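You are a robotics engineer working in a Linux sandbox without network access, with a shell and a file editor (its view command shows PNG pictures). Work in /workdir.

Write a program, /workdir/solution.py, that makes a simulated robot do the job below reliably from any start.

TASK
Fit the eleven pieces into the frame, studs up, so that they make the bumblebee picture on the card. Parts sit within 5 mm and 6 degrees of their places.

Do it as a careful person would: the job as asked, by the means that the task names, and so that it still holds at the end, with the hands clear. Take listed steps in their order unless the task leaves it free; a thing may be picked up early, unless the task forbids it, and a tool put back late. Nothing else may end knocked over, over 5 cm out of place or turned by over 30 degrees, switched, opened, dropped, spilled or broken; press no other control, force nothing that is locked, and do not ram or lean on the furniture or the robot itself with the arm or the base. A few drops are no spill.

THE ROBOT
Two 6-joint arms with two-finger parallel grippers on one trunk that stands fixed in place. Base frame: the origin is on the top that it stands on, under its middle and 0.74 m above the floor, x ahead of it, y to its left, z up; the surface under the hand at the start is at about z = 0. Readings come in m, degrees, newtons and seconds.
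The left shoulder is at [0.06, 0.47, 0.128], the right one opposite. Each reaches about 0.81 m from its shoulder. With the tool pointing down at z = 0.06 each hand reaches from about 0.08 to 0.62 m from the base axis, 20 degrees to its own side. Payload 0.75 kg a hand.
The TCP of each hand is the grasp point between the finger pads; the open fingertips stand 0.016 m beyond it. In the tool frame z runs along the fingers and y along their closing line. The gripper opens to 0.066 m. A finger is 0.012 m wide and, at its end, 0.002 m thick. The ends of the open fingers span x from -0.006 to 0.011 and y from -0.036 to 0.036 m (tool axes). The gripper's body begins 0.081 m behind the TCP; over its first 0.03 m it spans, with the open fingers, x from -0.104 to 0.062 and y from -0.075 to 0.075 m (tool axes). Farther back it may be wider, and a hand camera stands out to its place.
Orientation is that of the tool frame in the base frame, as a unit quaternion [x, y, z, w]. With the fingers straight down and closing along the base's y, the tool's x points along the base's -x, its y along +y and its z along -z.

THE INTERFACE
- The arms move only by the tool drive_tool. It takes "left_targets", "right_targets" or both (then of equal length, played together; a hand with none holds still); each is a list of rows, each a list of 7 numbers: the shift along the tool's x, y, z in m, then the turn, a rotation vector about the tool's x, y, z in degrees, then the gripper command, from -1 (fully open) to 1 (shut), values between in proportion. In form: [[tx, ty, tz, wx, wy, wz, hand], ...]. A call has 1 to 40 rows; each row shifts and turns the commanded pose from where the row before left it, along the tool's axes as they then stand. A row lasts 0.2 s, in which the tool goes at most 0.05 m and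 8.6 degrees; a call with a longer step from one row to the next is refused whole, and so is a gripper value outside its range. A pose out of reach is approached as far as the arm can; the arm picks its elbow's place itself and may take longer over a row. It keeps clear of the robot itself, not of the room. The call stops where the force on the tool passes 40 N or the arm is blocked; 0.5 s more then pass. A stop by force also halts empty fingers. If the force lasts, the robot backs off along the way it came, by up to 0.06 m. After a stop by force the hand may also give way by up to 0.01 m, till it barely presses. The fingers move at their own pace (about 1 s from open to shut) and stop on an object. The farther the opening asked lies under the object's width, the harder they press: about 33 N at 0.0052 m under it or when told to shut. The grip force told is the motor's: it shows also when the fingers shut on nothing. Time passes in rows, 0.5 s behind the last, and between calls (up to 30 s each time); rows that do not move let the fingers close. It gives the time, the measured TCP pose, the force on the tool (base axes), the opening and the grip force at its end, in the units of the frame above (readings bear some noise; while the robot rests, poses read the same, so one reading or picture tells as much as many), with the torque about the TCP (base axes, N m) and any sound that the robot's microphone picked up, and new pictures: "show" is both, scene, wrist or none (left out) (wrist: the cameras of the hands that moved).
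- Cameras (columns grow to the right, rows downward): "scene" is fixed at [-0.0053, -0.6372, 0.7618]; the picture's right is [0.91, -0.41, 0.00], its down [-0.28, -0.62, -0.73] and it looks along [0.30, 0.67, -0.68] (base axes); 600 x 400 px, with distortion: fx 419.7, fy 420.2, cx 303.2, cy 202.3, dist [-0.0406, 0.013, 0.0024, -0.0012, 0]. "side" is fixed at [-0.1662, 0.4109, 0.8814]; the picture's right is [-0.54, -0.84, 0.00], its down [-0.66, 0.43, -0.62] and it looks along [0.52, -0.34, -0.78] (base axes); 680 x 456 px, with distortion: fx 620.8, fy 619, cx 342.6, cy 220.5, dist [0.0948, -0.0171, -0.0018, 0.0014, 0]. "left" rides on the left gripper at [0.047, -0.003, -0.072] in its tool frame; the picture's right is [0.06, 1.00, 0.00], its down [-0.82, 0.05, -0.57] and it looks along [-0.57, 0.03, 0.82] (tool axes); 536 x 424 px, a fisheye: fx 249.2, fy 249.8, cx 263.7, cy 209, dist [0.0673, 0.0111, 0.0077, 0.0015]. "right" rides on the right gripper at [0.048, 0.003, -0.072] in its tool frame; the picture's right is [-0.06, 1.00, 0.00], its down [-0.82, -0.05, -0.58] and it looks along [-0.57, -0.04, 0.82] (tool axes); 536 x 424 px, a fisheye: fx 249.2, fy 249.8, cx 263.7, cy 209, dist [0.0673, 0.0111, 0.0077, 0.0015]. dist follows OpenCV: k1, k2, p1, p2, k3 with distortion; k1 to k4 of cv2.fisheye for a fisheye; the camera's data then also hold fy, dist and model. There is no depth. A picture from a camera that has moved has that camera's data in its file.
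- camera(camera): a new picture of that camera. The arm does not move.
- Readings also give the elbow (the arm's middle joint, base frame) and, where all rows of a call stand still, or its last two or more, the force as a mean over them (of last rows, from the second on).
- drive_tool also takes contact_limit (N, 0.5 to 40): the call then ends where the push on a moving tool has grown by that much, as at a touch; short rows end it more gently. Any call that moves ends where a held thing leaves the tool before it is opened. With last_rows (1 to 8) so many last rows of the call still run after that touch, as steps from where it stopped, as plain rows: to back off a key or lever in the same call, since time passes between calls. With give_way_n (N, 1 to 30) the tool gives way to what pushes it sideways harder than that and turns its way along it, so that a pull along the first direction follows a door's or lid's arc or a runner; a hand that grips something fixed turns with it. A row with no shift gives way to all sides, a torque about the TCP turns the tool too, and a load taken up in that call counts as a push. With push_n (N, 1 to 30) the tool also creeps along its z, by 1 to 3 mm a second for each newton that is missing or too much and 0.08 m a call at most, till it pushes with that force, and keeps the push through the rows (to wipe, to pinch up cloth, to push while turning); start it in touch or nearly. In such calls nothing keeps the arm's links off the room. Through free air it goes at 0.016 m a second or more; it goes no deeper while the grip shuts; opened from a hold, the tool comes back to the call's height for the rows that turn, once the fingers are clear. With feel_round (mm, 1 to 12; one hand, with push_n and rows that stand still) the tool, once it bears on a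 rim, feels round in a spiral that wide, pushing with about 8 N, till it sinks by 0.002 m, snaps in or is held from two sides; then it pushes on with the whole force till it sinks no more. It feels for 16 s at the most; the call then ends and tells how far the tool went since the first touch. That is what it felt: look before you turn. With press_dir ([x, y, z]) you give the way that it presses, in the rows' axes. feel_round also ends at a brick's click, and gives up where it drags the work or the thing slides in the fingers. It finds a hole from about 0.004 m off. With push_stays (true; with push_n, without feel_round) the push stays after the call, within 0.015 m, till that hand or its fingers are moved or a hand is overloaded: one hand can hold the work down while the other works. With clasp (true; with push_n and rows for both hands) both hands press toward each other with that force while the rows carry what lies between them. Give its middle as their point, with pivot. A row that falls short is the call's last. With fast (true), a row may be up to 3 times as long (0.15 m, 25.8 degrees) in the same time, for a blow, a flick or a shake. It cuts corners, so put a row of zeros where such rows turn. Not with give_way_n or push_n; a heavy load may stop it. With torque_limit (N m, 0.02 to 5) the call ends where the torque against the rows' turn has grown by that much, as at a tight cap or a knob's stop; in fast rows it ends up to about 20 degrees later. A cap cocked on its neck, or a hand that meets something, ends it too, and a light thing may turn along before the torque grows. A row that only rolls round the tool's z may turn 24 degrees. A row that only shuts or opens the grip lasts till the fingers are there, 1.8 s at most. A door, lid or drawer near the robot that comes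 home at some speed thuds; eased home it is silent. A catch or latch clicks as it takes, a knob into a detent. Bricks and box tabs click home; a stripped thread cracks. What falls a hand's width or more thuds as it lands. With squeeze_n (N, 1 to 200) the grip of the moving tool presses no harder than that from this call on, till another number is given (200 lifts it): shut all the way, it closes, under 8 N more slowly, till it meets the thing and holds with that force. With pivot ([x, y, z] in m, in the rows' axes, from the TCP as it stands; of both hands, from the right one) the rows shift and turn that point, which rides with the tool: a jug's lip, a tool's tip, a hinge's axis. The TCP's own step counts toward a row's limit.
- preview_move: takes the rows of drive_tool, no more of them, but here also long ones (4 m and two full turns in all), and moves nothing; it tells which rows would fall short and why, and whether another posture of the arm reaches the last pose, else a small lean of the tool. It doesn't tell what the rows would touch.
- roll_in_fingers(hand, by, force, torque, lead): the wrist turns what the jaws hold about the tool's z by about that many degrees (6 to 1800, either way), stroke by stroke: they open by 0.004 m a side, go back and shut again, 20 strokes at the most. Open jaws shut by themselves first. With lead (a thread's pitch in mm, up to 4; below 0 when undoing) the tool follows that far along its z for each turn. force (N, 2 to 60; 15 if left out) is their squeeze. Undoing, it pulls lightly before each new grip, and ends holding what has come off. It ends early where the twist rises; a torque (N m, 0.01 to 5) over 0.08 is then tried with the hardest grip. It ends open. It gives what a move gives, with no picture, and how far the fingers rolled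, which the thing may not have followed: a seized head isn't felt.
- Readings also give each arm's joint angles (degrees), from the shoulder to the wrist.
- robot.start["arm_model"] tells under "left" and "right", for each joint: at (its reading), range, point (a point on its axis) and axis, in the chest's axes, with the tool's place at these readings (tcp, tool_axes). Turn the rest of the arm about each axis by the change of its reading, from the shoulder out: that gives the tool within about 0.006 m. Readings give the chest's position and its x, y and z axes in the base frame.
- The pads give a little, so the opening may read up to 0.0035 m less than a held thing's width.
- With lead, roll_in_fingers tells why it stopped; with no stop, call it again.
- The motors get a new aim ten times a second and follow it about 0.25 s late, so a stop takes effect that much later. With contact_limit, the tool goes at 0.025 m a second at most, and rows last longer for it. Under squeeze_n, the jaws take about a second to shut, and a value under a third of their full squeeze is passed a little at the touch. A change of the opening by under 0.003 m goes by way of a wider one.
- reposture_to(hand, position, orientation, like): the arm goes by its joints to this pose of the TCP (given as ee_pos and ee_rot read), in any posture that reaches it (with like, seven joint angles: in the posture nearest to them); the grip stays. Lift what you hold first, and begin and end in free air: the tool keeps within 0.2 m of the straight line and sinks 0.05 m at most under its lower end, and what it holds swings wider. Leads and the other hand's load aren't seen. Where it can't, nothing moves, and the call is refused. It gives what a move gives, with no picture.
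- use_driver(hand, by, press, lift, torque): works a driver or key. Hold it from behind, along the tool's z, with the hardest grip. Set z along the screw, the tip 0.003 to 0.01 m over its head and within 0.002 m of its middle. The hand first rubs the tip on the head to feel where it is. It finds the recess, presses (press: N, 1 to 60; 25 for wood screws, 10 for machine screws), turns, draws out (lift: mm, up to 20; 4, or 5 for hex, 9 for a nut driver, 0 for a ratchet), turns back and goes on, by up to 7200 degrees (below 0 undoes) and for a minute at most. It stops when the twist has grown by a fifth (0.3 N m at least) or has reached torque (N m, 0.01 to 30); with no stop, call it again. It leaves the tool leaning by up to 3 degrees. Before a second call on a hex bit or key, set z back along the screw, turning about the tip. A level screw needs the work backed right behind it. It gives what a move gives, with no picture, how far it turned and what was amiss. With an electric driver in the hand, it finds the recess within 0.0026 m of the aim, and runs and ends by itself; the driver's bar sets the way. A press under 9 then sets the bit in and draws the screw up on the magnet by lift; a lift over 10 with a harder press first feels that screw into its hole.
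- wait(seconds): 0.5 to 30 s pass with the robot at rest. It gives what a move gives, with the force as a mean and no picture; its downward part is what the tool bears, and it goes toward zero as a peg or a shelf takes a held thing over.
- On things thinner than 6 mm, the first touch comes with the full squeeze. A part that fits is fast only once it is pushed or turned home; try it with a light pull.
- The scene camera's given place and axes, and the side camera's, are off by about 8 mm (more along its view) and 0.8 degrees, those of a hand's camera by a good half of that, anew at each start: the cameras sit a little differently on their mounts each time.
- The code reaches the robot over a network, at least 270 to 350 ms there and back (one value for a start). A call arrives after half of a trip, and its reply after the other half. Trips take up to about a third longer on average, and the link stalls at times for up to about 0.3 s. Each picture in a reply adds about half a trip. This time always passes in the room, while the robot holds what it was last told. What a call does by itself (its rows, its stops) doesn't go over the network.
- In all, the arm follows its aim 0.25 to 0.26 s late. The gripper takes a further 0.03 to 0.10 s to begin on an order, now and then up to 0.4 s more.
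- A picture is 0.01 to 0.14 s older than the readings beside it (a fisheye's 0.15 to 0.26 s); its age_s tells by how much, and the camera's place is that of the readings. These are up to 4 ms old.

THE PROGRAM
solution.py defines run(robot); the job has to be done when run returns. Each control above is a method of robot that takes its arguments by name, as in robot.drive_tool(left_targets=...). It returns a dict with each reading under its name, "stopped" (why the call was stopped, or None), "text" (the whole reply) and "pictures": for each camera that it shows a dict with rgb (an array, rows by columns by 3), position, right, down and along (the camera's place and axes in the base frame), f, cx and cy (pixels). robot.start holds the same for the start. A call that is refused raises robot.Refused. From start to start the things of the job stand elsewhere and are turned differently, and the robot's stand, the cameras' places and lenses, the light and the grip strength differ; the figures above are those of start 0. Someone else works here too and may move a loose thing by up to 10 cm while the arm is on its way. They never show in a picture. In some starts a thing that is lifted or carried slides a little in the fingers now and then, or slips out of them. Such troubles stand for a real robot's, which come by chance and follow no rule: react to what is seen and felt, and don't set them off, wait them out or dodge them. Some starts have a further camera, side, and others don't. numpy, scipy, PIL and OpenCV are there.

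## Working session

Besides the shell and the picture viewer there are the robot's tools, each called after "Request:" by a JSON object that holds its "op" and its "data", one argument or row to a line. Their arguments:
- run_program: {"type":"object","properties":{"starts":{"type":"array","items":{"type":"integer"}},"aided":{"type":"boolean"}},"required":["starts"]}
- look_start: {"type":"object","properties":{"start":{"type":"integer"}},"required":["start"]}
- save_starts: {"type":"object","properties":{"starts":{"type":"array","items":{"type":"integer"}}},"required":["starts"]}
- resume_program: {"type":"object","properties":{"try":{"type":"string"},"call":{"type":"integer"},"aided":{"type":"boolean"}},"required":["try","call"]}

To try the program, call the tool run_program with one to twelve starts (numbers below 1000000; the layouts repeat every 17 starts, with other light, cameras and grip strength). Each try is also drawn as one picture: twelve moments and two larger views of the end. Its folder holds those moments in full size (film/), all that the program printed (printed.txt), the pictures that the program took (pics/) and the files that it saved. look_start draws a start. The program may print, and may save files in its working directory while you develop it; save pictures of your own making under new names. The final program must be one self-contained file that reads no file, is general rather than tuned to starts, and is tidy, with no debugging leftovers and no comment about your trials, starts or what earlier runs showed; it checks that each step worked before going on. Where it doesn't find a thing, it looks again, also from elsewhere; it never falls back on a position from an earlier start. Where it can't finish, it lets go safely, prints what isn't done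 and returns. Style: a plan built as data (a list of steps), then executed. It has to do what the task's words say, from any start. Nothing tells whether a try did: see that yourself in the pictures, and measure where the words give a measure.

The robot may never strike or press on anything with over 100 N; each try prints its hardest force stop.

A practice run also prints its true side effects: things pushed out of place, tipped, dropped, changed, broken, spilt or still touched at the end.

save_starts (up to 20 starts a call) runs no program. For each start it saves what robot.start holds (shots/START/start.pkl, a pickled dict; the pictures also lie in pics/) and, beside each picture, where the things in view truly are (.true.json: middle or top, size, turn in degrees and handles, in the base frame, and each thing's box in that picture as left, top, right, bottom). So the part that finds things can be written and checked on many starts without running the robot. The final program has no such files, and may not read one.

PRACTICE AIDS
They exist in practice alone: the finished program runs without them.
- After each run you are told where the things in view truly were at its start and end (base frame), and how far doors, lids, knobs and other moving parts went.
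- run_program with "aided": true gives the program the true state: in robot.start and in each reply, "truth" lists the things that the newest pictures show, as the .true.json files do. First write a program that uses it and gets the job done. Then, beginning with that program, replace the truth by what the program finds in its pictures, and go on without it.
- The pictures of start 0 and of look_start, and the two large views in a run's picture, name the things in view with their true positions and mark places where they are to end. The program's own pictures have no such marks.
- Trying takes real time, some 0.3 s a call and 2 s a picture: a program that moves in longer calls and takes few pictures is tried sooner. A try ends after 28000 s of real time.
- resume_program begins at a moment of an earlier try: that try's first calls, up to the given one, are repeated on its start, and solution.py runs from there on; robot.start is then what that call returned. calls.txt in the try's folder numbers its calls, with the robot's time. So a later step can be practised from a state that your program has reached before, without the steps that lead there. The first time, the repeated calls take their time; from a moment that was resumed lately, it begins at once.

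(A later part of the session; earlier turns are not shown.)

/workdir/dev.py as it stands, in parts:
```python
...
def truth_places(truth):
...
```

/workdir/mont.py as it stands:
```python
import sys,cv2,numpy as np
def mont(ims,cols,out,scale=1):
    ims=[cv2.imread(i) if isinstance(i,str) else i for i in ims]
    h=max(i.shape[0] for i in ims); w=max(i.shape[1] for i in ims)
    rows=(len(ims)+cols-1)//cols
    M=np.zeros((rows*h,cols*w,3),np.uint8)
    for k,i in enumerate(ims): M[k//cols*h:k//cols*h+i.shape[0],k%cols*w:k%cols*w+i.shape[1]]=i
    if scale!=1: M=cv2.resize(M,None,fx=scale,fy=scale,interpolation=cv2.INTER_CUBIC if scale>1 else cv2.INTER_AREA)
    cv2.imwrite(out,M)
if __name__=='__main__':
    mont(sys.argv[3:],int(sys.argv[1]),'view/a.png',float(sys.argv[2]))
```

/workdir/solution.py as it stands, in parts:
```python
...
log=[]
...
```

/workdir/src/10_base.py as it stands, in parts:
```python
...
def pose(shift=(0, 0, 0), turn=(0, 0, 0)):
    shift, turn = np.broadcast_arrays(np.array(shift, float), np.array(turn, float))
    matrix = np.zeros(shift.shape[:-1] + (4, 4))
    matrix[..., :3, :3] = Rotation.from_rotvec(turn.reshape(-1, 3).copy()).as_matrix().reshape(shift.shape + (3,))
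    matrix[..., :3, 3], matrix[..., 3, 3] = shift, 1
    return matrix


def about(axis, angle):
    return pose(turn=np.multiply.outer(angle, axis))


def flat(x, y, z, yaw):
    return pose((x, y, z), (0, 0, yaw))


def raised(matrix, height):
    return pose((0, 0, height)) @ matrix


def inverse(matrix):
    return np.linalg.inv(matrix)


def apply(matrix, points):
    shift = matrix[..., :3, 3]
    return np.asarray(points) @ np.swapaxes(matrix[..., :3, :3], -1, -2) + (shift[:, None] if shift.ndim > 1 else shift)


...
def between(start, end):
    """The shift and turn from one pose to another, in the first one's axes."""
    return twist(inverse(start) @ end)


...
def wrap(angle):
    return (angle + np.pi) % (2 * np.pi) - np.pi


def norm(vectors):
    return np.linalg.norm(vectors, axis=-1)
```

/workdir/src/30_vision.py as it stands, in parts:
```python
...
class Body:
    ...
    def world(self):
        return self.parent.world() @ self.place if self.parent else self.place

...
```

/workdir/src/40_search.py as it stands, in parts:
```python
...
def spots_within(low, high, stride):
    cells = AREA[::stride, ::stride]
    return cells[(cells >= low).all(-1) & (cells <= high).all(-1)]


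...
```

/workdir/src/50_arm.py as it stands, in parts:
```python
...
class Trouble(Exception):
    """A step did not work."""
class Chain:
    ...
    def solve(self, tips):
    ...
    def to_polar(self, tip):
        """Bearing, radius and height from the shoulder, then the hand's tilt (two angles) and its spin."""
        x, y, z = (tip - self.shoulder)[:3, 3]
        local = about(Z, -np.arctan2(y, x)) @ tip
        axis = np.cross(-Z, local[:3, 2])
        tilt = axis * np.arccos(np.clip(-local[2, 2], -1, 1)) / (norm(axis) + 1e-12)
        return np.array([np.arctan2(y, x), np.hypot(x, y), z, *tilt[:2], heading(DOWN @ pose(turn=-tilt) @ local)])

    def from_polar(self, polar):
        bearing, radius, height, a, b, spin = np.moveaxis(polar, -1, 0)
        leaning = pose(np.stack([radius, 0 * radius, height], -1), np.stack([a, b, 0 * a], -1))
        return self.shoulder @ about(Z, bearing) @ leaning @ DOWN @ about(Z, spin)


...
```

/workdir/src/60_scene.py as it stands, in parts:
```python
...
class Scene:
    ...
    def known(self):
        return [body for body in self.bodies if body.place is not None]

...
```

View /workdir/runs/008_start10/film.png

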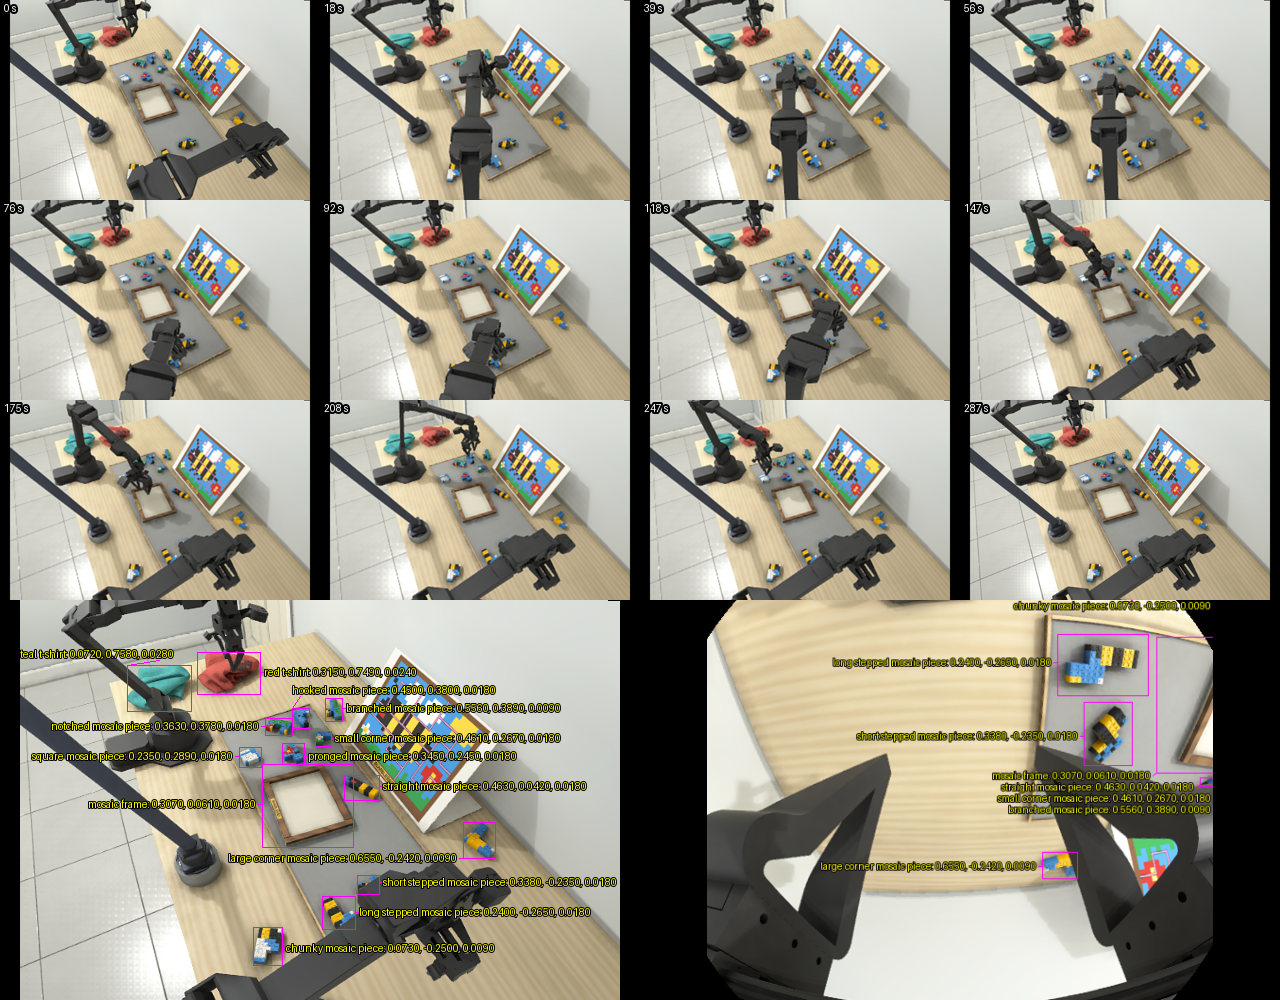

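```bash
cd /workdir; export OMP_NUM_THREADS=1 OPENBLAS_NUM_THREADS=1
cat > src/70_plan.py <<'E'
# ---------------------------------------------------------------- choosing grasps and ways

GRASP_DEPTH = 5.0
PICK_ROOM, RELEASE_ROOM = 9.0, 4.0      # how far each finger stands off the piece
LOOKOUT = 60.0                          # fingertips above the grasp, for looking and travelling
LONGEST = 578.0                         # from shoulder to wrist
JOINT_LOW, JOINT_HIGH = np.array([[-165, -90, 5, -110, 22, -166], [165, 66, 165, 110, 120, 166]]) * DEG
SETTING_DOWN = 5.0                      # the cost of a stop on the way, where the piece is gripped anew
FINGER_CORNERS = np.array([(x, y, -z) for z in (0, 4, 8, 16, 28) for x in (-5 - 0.36 * z, 0, 5 + 0.17 * z)
                           for y in (0.1 * z, 1.3 + 0.53 * z)])
GRIPPER_CORNERS = np.array([*itertools.product((-107, -25, 59), (-75, 0, 75), (-97, -128)), (0, -45, -30), (0, 45, -30),
                            (-50, 0, -215), (50, 0, -215), (0, -50, -215), (0, 50, -215)], float)


def finger_points(openings):
    right = FINGER_CORNERS + np.multiply.outer(openings, Y / 2)[..., None, :]
    return np.concatenate([right, right * [1, -1, 1]], -2)


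def list_grasps(shape):
    """All ways to pinch a piece: the hand's poses in the piece's axes, the widths, and how awkward they are."""
    grasps = []
    for axis in (0, 1):
        lines = np.pad(np.moveaxis(shape.cells, axis, 1), ((0, 1), (1, 1))).astype(int)
        runs = [set(zip(np.flatnonzero(np.diff(line) > 0), np.flatnonzero(np.diff(line) < 0))) for line in lines]
        for k, (start, end) in ((k, run) for k, line in enumerate(runs) for run in line if run[1] - run[0] <= 2):
            for along in (k + 0.5, k + 1) if (start, end) in runs[k + 1] else (k + 0.5,):
                spot = np.array([(start + end) / 2, along])[::1 - 2 * axis] * CELL - shape.half
                lever = (spot - shape.studs.mean(0))[1 - axis]
                leans = (0, -12, 12) if end - start == 1 else (0,)
                for flip, tilt, lean in itertools.product((0, np.pi), range(-30, 31, 10), leans):
                    place = flat(*spot, BODY - GRASP_DEPTH, flip + (1 - axis) * np.pi / 2) @ DOWN
                    cost = (lever / 16) ** 2 + (tilt / 24) ** 2 + (min(tilt, 0) / 24) ** 2 + abs(lean) / 2
                    grasps.append((place @ about(X, lean * DEG) @ about(Y, tilt * DEG), (end - start) * CELL - 2 * INSET, cost))
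    return map(np.array, zip(*grasps))


def within_reach(arm, tips):
    """The same poses, drawn toward the shoulder as far as the arm's length demands."""
    wrist = (tips @ inverse(HAND) - arm.shoulder)[..., :3, 3]
    excess = 1 - np.sqrt(LONGEST ** 2 - wrist[..., 2:] ** 2) / norm(wrist[..., :2])[..., None]
    return pose(-wrist * [1, 1, 0] * np.maximum(excess, 0)) @ tips


class Planner:
    def __init__(self, scene, arms):
        self.scene, self.arms = scene, arms

    def clearance(self, tips):
        """How far the gripper keeps from the card, the mast and the arms' feet."""
        points = apply(tips, GRIPPER_CORNERS)
        gaps = [norm(points[..., :2]) - 35] + [norm((points - arm.shoulder[:3, 3])[..., :2]) - 90 for arm in self.arms]
        if self.scene.card.place is not None:
            gaps.append(self.scene.card.shape.gap(apply(inverse(self.scene.card.place), points)))
        return np.min(gaps, (0, -1))

    def allowed(self, arm, tips):
        joints = arm.solve(tips) - arm.error
        return ((joints > JOINT_LOW) & (joints < JOINT_HIGH)).all(-1)

    def strain(self, arm, tips):
        """The cost of working at each of these poses; infinite where the arm cannot."""
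        stretch = arm.stretch(raised(tips, 15))
        costs = np.where(stretch < LONGEST, np.maximum((stretch - 500) / 50, 0) ** 2, np.inf)
        near, above = tips[stretch < LONGEST], within_reach(arm, raised(tips[stretch < LONGEST], LOOKOUT))
        if len(near):
            room = np.minimum(self.clearance(near), self.clearance(above))
            fine = self.allowed(arm, near) & self.allowed(arm, above) & (room > 0)
            costs[stretch < LONGEST] += np.where(fine, np.maximum((30 - room) / 8, 0) ** 2, np.inf)
        return costs

    def gap(self, points, piece):
        """How far points keep from the frame and all other pieces, studs included."""
        gaps = np.full(points.shape[:-1], 50.0)
        for body in self.scene.known():
            near = norm(points - apply(body.world(), body.shape.middle)) < body.shape.radius + 15
            if body is not piece and near.any():
                local = apply(inverse(body.world()), points[near]) - STUD * Z * (body is not self.scene.frame)
                gaps[near] = np.minimum(gaps[near], body.shape.gap(local))
        return gaps

    def finger_gap(self, piece, tips, openings):
        return self.gap(finger_points(openings) @ np.swapaxes(tips[..., :3, :3], -1, -2) + tips[..., None, :3, 3], piece).min(-1)

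    def release_height(self, piece, tips, widths):
        """How far above these poses the fingers must stay to open without meeting anything."""
        lifts = np.arange(0, 14.1, 0.5)
        heights = np.full(len(tips), lifts[-1])
        for lift in lifts[::-1]:
            gaps = [self.finger_gap(piece, raised(tips, lift), widths + room) for room in (0, 2 * RELEASE_ROOM)]
            heights[np.minimum(*gaps) > 1.2] = lift
        return heights

    def rests(self, piece):
        """Poses where the piece could be set down, level and clear of everything."""
        spots = spots_within((90, -250), (430, 250), 10)
        places = (pose(np.insert(spots, 2, 0, 1))[:, None] @ about(Z, np.arange(0, 360, 30) * DEG)).reshape(-1, 4, 4)
        outline = apply(places, piece.shape.edges[piece.shape.edges[:, 2] == 0][::3, :3])
        beyond = (np.abs(apply(inverse(self.scene.board.place), outline)[..., :2]) - BOARD).max(-1)
        on_board = beyond.max(1) < -BOARD_RIM - 8
        clear = (self.gap(outline + 14 * Z, piece).min(1) > 14) & (norm(outline[..., :2]).min(1) > 75)
        return (pose(np.outer(on_board, BOARD_TOP * Z)) @ places)[clear & (on_board | (beyond.min(1) > 8))]

    def choose(self, piece, home, shunned=()):
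        """The arm, the grasp, its width and the pose to which the piece goes: its home if one grasp serves well
        at both ends, else a rest on the way."""
        grasps, widths, costs = list_grasps(piece.shape)
        source = piece.world()
        room = self.finger_gap(piece, source @ grasps, widths + 2 * PICK_ROOM)
        picking = costs + np.where(room > 0, np.maximum(3 - room, 0), np.inf)
        for grasp in shunned:
            picking += 1.5 * (norm((grasps - grasp)[:, :3, 3]) < 1) * (grasps[:, :3, 0] @ grasp[:3, 0] > 0.7)
        fitting = costs + self.release_height(piece, home @ grasps, widths) / 6 + 50 * (np.abs(grasps[:, 2, 1]) > 0.1)
        first = np.array([picking + self.strain(arm, source @ grasps) for arm in self.arms])
        last = np.array([fitting + 2 * self.strain(arm, home @ grasps) for arm in self.arms])
        totals, targets = (first + last - costs)[None], [home]
        if totals.min() > first.min() + last.min() + SETTING_DOWN:
            rests = self.rests(piece)
            between_costs = np.stack([self.strain(arm, rests[:, None] @ grasps) for arm in self.arms], 1)
            onward = (between_costs + last).min((1, 2)) + SETTING_DOWN
            totals, targets = np.r_[totals, first + between_costs + onward[:, None, None]], [home, *rests]
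        if not np.isfinite(totals.min()):
            raise Trouble(f"no hand can grip the {piece.name} where it lies")
        target, arm, grasp = np.unravel_index(totals.argmin(), totals.shape)
        DEBUG.append((totals.min(), totals[0].min(), first.min(), last.min(), len(grasps), len(targets)))
        return self.arms[arm], grasps[grasp], widths[grasp], targets[target]

    def route(self, arm, goal):
        """Poses from the hand's place to the goal, swinging about the shoulder and drawn in where that is safer."""
        ends = np.array([arm.to_polar(arm.tip()), arm.to_polar(goal)])
        rolls = np.array([arm.read[5], arm.solve(goal)[5]])
        ends[:, 5] = rolls + wrap(ends[:, 5] - rolls)
        best = None
        for radius in (700, 520, 450, 380, 300):
            inner = np.minimum(ends, [np.inf, radius, np.inf, np.inf, np.inf, np.inf])
            corners, polar = [ends[0], *inner, ends[1]], [ends[0]]
            for a, b in zip(corners, corners[1:]):
                pace = [32 / max(a[1], b[1]), 32, 32, 6 * DEG, 6 * DEG, 7 * DEG]
                polar += list(np.linspace(a, b, int(np.ceil(np.abs((b - a) / pace).max())) + 1)[1:])
            tips = within_reach(arm, arm.from_polar(np.array(polar)))
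            room = np.minimum(self.clearance(tips), 30) - 100 * ~self.allowed(arm, tips)
            shortfall = np.maximum(min(room[0], room[-1]) - 4 - room, 0).sum()
            if best is None or shortfall < best[0]:
                best = shortfall, tips
        DEBUG.append(best[0])
        return best[1][1:]

    def entry(self, piece, home):
        """The pose beside its home at which a piece sinks past its neighbours with most room."""
        shifts = np.insert(np.mgrid[-4:4.1:0.25, -4:4.1:0.25].reshape(2, -1).T, 2, 0, 1)
        outline = piece.shape.edges[piece.shape.edges[:, 2] < 2][:, :3] * [1, 1, 0] + (RIM - FLOOR + 4) * Z
        room = self.gap(apply(home, outline + shifts[:, None]), piece).min(1)
        best = (np.minimum(room, 3.5) - 0.05 * norm(shifts)).argmax()
        return home @ pose(shifts[best]), room[best]
DEBUG=[]
E
cat > t18.py <<'E'
from dev import *
import json
ORDER='NPOBMTGLSCH'
for s in range(17)[int(sys.argv[1])::2]:
    th=[]
    for f in glob.glob(f'shots/{s}/pics/*.true.json'): th+=json.load(open(f))['things']
    T=truth_places([t for t in th if 'centre' in t and 'yaw' in t])
    class R: start=pickle.load(open(f'shots/{s}/start.pkl','rb'))
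    A=[Arm(R,x) for x in ('left','right')]; S=Scene(); P=Planner(S,A)
    S.frame.place=T['F']; S.card.place=T['card']; S.board.place=T.get('board',T['card']@pose((0,-180,0)))
    for k in NAMES: S.pieces[k].place=T.get(k)
    out=[]; t=time.time()
    for k in ORDER:
        p=S.pieces[k]; home=S.frame.place@pose(p.shape.home)
        if p.place is None: out.append(k+'?'); p.place=home; continue
        txt=k
        for n in range(3):
            try: arm,g,w,target=P.choose(p,home)
            except Trouble as e: txt+=' FAIL'; break
            d=DEBUG[-1]
            tilt=np.arcsin(g[2,0])/DEG; lean=np.arcsin(g[2,1])/DEG
            arm.read=arm.solve(within_reach(arm,raised(p.place@g,LOOKOUT))); P.route(arm,within_reach(arm,raised(target@g,LOOKOUT)))
            txt+=' %s%d t%.0f%s c%.1f%s'%(arm.side[0],w,tilt,' l%.0f'%lean if abs(lean)>1 else '',d[0],' SHORT%.0f'%DEBUG[-1] if DEBUG[-1]>0 else '')
            if target is home: txt+=' h%.0f'%P.release_height(p,(home@g)[None],np.array([w]))[0]; break
            txt+=' (direct %.0f) ->%d,%d'%(d[1],*target[:2,3]); p.place=target
        if s==0: e,r=P.entry(p,home); txt+=' entry %s %.1f'%(between(home,e)[:2],r)
        p.place=home; out.append(txt)
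    print(s,'%.0fs'%(time.time()-t),' | '.join(out))
E
python t18.py 0 >o0.txt 2>&1 & python t18.py 1 > o1.txt 2>&1; wait; cat o0.txt o1.txt
```

```text
0 9s N l23 t20 c1.3 h1 entry [0. 0.] 4.0 | P l47 t-0 c5.1 (direct 7) ->150,0 r47 t-0 c0.1 h0 entry [0. 0.] 1.0 | O r47 t10 c0.6 h0 entry [-2.5  2.5] 3.5 | B l47 t-0 c0.5 h0 entry [-2.5 -2.5] 3.5 | M l47 t-0 c0.2 h0 entry [-2.5  2.5] 3.5 | T r23 t30 c3.5 h10 entry [-2.5  2.5] 3.5 | G r47 t20 c1.7 h0 entry [-2.5  2.5] 3.5 | L r23 t10 c2.1 h9 entry [2.5 2.5] 3.5 | S l47 t20 c3.5 h10 entry [-2.5  2.5] 3.5 | C r47 t30 c5.8 h10 entry [-2.5  2.5] 3.5 | H l23 t10 c1.8 h9 entry [-2.5  2.5] 3.5
2 7s N l23 t10 c0.3 h0 | P l47 t-0 c0.0 h0 | O r47 t20 c1.1 h0 | B l47 t30 c2.4 h2 | M l47 t30 c3.9 h2 | T r23 t10 c1.7 h9 | G r47 t20 c3.1 h10 | L r23 t20 c3.6 h10 | S l47 t-0 c2.8 h8 | C r47 t-0 c1.6 h8 | H l23 t10 c3.5 h9
Traceback (most recent call last):
  File "/workdir/t18.py", line 10, in <module>
    S.frame.place=T['F']; S.card.place=T['card']; S.board.place=T.get('board',T['card']@pose((0,-180,0)))
                                       ~^^^^^^^^
KeyError: 'card'
Traceback (most recent call last):
  File "/workdir/t18.py", line 10, in <module>
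    S.frame.place=T['F']; S.card.place=T['card']; S.board.place=T.get('board',T['card']@pose((0,-180,0)))
                                       ~^^^^^^^^
KeyError: 'card'
```

```bash
cd /workdir; export OMP_NUM_THREADS=1 OPENBLAS_NUM_THREADS=1
python - <<'E'
import json,glob
for s in (1,4):
  for f in glob.glob(f'shots/{s}/pics/*.true.json'):
    for t in json.load(open(f))['things']:
        if 'card' in t['name'] or 'board' in t['name']: print(s,f[-22:],t)
E
```

```text
(no output)
```

```bash
cd /workdir; export OMP_NUM_THREADS=1 OPENBLAS_NUM_THREADS=1
python - <<'E'
import json,glob
for s in range(17):
  n=set()
  for f in glob.glob(f'shots/{s}/pics/*.true.json'):
    for t in json.load(open(f))['things']: n.add(t['name'])
  print(s,len(n),[x for x in n if 'mosaic piece' not in x])
E
python mont.py 3 0.8 shots/{1,4,3,7,11,12}/pics/000_scene.png
```

```text
0 14 ['mosaic frame', 'grey project board', 'picture card']
1 13 ['mosaic frame', 'red t-shirt']
2 14 ['mosaic frame', 'grey project board', 'picture card']
3 14 ['mosaic frame', 'grey project board', 'picture card']
4 13 ['mosaic frame', 'red t-shirt']
5 14 ['mosaic frame', 'grey project board', 'picture card']
6 13 ['mosaic frame', 'red t-shirt']
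7 15 ['mosaic frame', 'grey project board', 'picture card', 'red t-shirt']
8 14 ['mosaic frame', 'grey project board', 'picture card']
9 13 ['mosaic frame', 'red t-shirt']
10 13 ['mosaic frame', 'grey project board']
11 15 ['mosaic frame', 'grey project board', 'picture card', 'red t-shirt']
12 13 ['mosaic frame', 'red t-shirt']
13 15 ['mosaic frame', 'grey project board', 'picture card', 'red t-shirt']
14 13 ['mosaic frame', 'grey project board']
15 14 ['mosaic frame', 'grey project board', 'picture card']
16 14 ['mosaic frame', 'grey project board', 'picture card']
```

View /workdir/view/a.png

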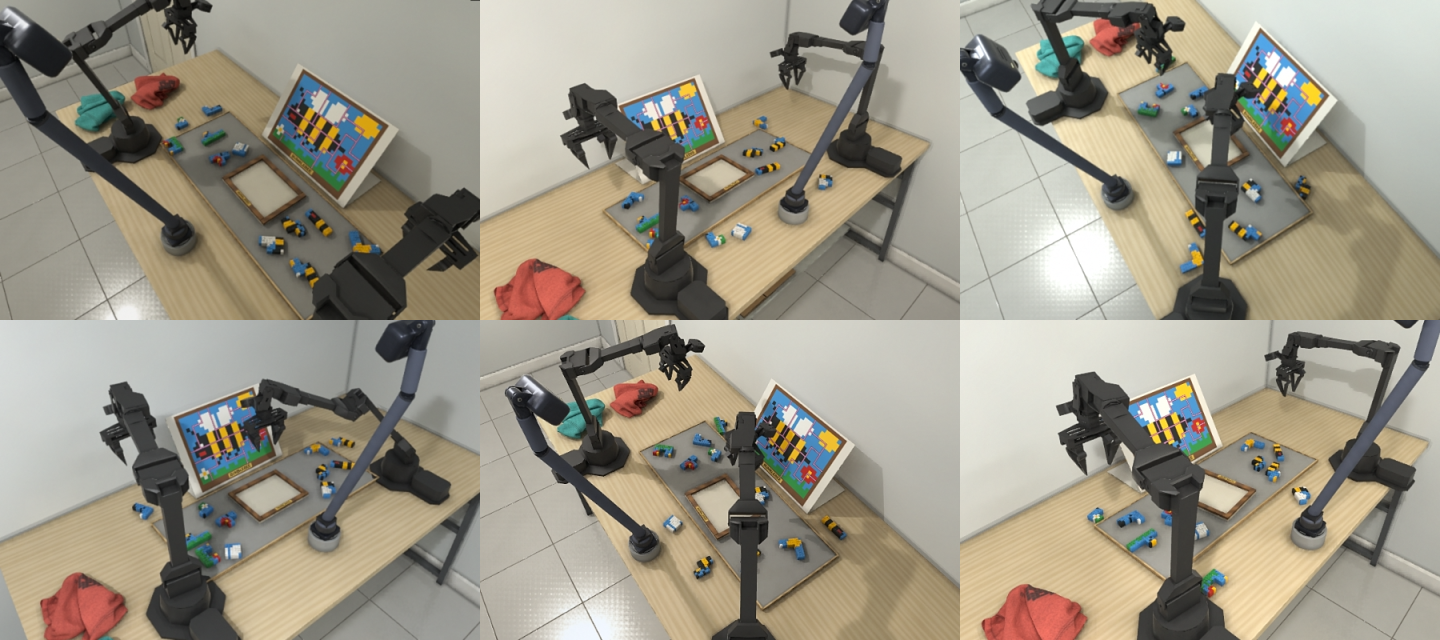

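```bash
cd /workdir; export OMP_NUM_THREADS=1 OPENBLAS_NUM_THREADS=1
python - <<'E'
s=open('t18.py').read()
s=s.replace("    class R:","""    for f in glob.glob(f'runs/00[78]_start{s}/log.pkl'):
        T={**truth_places(sum((e['truth'] for e in pickle.load(open(f,'rb')) if e.get('truth')),[])),**T}
    if 'board' not in T: T['board']=flat(T['F'][0,3]-25,T['F'][1,3],0,-90*DEG)
    if 'card' not in T: T['card']=T['board']@pose((0,180,0))
    class R:""")
open('t18.py','w').write(s)
E
python t18.py 0 >o0.txt 2>&1 & python t18.py 1 > o1.txt 2>&1; wait; cat o0.txt o1.txt
```

```text
0 8s N l23 t20 c1.3 h1 entry [0. 0.] 4.0 | P l47 t-0 c5.1 (direct 7) ->150,0 r47 t-0 c0.1 h0 entry [0. 0.] 1.0 | O r47 t10 c0.6 h0 entry [-2.5  2.5] 3.5 | B l47 t-0 c0.5 h0 entry [-2.5 -2.5] 3.5 | M l47 t-0 c0.2 h0 entry [-2.5  2.5] 3.5 | T r23 t30 c3.5 h10 entry [-2.5  2.5] 3.5 | G r47 t20 c1.7 h0 entry [-2.5  2.5] 3.5 | L r23 t10 c2.1 h9 entry [2.5 2.5] 3.5 | S l47 t20 c3.5 h10 entry [-2.5  2.5] 3.5 | C r47 t30 c5.8 h10 entry [-2.5  2.5] 3.5 | H l23 t10 c1.8 h9 entry [-2.5  2.5] 3.5
2 6s N l23 t10 c0.3 h0 | P l47 t-0 c0.0 h0 | O r47 t20 c1.1 h0 | B l47 t30 c2.4 h2 | M l47 t30 c3.9 h2 | T r23 t10 c1.7 h9 | G r47 t20 c3.1 h10 | L r23 t20 c3.6 h10 | S l47 t-0 c2.8 h8 | C r47 t-0 c1.6 h8 | H l23 t10 c3.5 h9
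4 7s N l23 t10 c4.2 h0 | P l47 t20 c1.5 h1 | O r47 t20 c1.3 h0 | B l47 t-0 c0.4 h0 | M l47 t10 c0.9 h0 | T l23 t30 c3.7 h10 | G r47 t20 c2.5 h0 | L r23 t10 c2.4 h9 | S l47 t10 c1.7 h9 | C r47 t-0 c6.5 (direct 7) ->180,0 l47 t-0 c1.4 h8 | H l23 t-0 c1.5 h8
6 9s N l23 t30 c2.2 h2 | P l47 t-0 c5.3 (direct 8) ->150,0 r47 t10 c0.3 h0 | O r47 t20 c0.7 h0 | B l47 t10 c0.7 h0 | M l47 t-0 c0.3 h0 | T r23 t-20 c5.8 h10 | G r47 t-10 c3.3 h0 | L r23 t10 c2.4 h9 | S l47 t30 c6.1 h10 | C r47 t-0 c8.3 (direct 10) ->150,-60 l47 t20 c3.2 h10 | H l23 t20 c2.6 h10
8 6s N l23 t-0 c0.0 h0 | P l47 t-0 c0.0 h0 | O r47 t20 c2.9 h10 | B l47 t10 c0.6 h0 | M l47 t-10 c1.8 h0 | T r23 t20 c4.9 h10 | G r23 t20 c6.0 h10 | L r23 t-0 c1.7 h8 | S r47 t-0 c1.5 SHORT7 h8 | C r47 t-10 c2.1 h9 | H l23 t30 c6.4 h10
10 10s N l23 t-0 c0.1 h0 | P l47 t10 c0.8 h0 | O r47 t20 c0.7 h0 | B l47 t-0 c0.4 h0 | M l47 t-0 c0.2 h0 | T l23 t20 c2.6 h10 | G r47 t20 c3.0 h0 | L r23 t10 l12 c16.3 (direct inf) ->90,-180 r23 t10 c2.4 h9 | S l47 t10 c1.7 h9 | C r47 t-0 c6.5 SHORT2 (direct 7) ->150,0 l47 t-0 c1.4 h8 | H l23 t-0 c1.5 h8
12 9s N l23 t30 c4.7 h2 | P l47 t20 c0.9 h1 | O r47 t20 c1.8 h0 | B l47 t20 c2.2 h1 | M l47 t10 c1.5 h0 | T r23 t20 c2.7 h10 | G r47 t30 c5.4 h0 | L r23 t20 c8.0 (direct 63) ->90,90 l23 t-0 c1.7 h8 | S l47 t-0 c1.3 h8 | C r47 t20 c2.9 h10 | H l23 t-0 c1.5 h8
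14 6s N l23 t20 c1.2 h1 | P l47 t30 c5.6 h2 | O r47 t30 c1.6 h0 | B l47 t-0 c0.5 h0 | M l47 t-0 c0.2 h0 | T r23 t30 c6.1 h10 | G r47 t30 c4.3 h10 | L r23 t20 c3.5 h10 | S l47 t30 c3.5 h10 | C l47 t30 c4.9 h10 | H l23 t10 c1.8 h9
16 7s N l23 t30 c4.6 h0 | P l23 t-20 c6.8 h0 | O r23 t-20 l12 c20.7 (direct 65) ->90,-240 r47 t10 c0.3 h0 | B l23 t30 c5.0 h10 | M l47 t30 c3.6 h10 | T r23 t-0 c1.5 h8 | G r47 t30 c3.0 h0 | L r23 t30 c6.7 h10 | S l47 t10 c2.3 h9 | C r47 t10 c1.9 h9 | H l23 t10 c1.8 h9
1 6s N l23 t30 c1.9 h2 | P l23 t30 c4.8 h10 | O r47 t10 c0.2 h0 | B l47 t-0 c0.4 h0 | M l47 t-0 c0.2 h0 | T r23 t20 c2.6 h10 | G r47 t10 c1.0 h0 | L r23 t-0 c1.7 h8 | S l47 t10 c3.2 h9 | C r47 t30 c4.3 h10 | H l23 t-0 c1.5 h8
3 7s N l23 t-20 c2.2 h1 | P l47 t-0 c5.1 (direct 6) ->150,0 r47 t-0 c0.4 h0 | O r47 t20 c0.7 h0 | B l47 t-0 c0.5 h0 | M l47 t-0 c0.2 h0 | T r23 t30 c3.5 h10 | G r47 t20 c1.7 h0 | L r23 t-0 c6.6 h8 | S l47 t30 c4.2 h10 | C r47 t30 c5.8 h10 | H l23 t10 c1.8 h9
5 6s N l23 t30 c5.6 h2 | P l47 t20 c1.1 h1 | O r47 t10 c0.2 h0 | B l47 t-10 c3.4 h0 | M l47 t10 c2.0 h9 | T r23 t-0 c1.3 h8 | G r23 t10 c3.3 h9 | L r23 t30 c6.9 h10 | S l47 t-0 c1.3 h8 | C r47 t10 c1.8 h9 | H l23 t-0 c1.5 h8
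7 6s N l23 t30 c2.2 h2 | P l47 t20 c3.9 h1 | O r47 t-0 c0.1 h0 | B l47 t-0 c0.4 h0 | M l47 t-0 c0.2 h0 | T r23 t-10 c3.2 h9 | G r47 t-0 c0.8 h0 | L r23 t-0 c1.7 h8 | S l47 t-10 c2.9 h9 | C r47 t20 c3.7 h10 | H l23 t-0 c1.5 h8
9 6s N l23 t20 c0.9 h1 | P l47 t30 c5.0 h2 | O r47 t10 c0.2 h0 | B l47 t-0 c0.4 h0 | M l47 t-0 c0.4 h0 | T r23 t-20 c3.6 h10 | G r47 t20 c1.5 h0 | L r23 t-0 c1.7 h8 | S l47 t20 c2.4 h10 | C r47 t30 c4.4 h10 | H l23 t-0 c1.5 h8
11 6s N l23 t20 c0.9 h1 | P l23 t30 c4.8 h10 | O r47 t-0 c0.2 h0 | B l47 t-0 c0.5 h0 | M l47 t-0 c0.2 h0 | T r23 t-10 c6.0 h9 | G r47 t-0 c0.9 h0 | L r23 t-0 c1.7 h8 | S r47 t10 c2.5 h9 | C r47 t30 c5.3 h10 | H l23 t-0 c1.5 h8
13 7s N l23 t20 c0.9 h1 | P l47 t-0 c0.2 h0 | O r47 t20 c0.7 h0 | B l47 t30 c3.1 h2 | M l47 t-0 c5.5 (direct 6) ->120,0 r47 t-0 c0.2 h0 | T r23 t-0 c1.4 h8 | G r47 t20 c2.7 h10 | L r23 t20 c2.9 h10 | S l47 t10 c1.7 h9 | C r47 t-0 c1.4 h8 | H l23 t-20 c4.7 h10
15 10s N l23 t10 c0.6 h0 | P l47 t-0 c0.1 h0 | O r47 t30 c2.5 h0 | B l47 t30 c2.8 h2 | M l47 t30 c6.5 h2 | T r23 t-20 c3.3 h10 | G r47 t30 c4.0 h10 | L r23 t10 c7.4 (direct 10) ->120,-60 l23 t-0 c1.9 h8 | S l47 t10 c1.7 h9 | C r47 t-10 c3.3 h9 | H l23 t-20 c4.8 h10
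```

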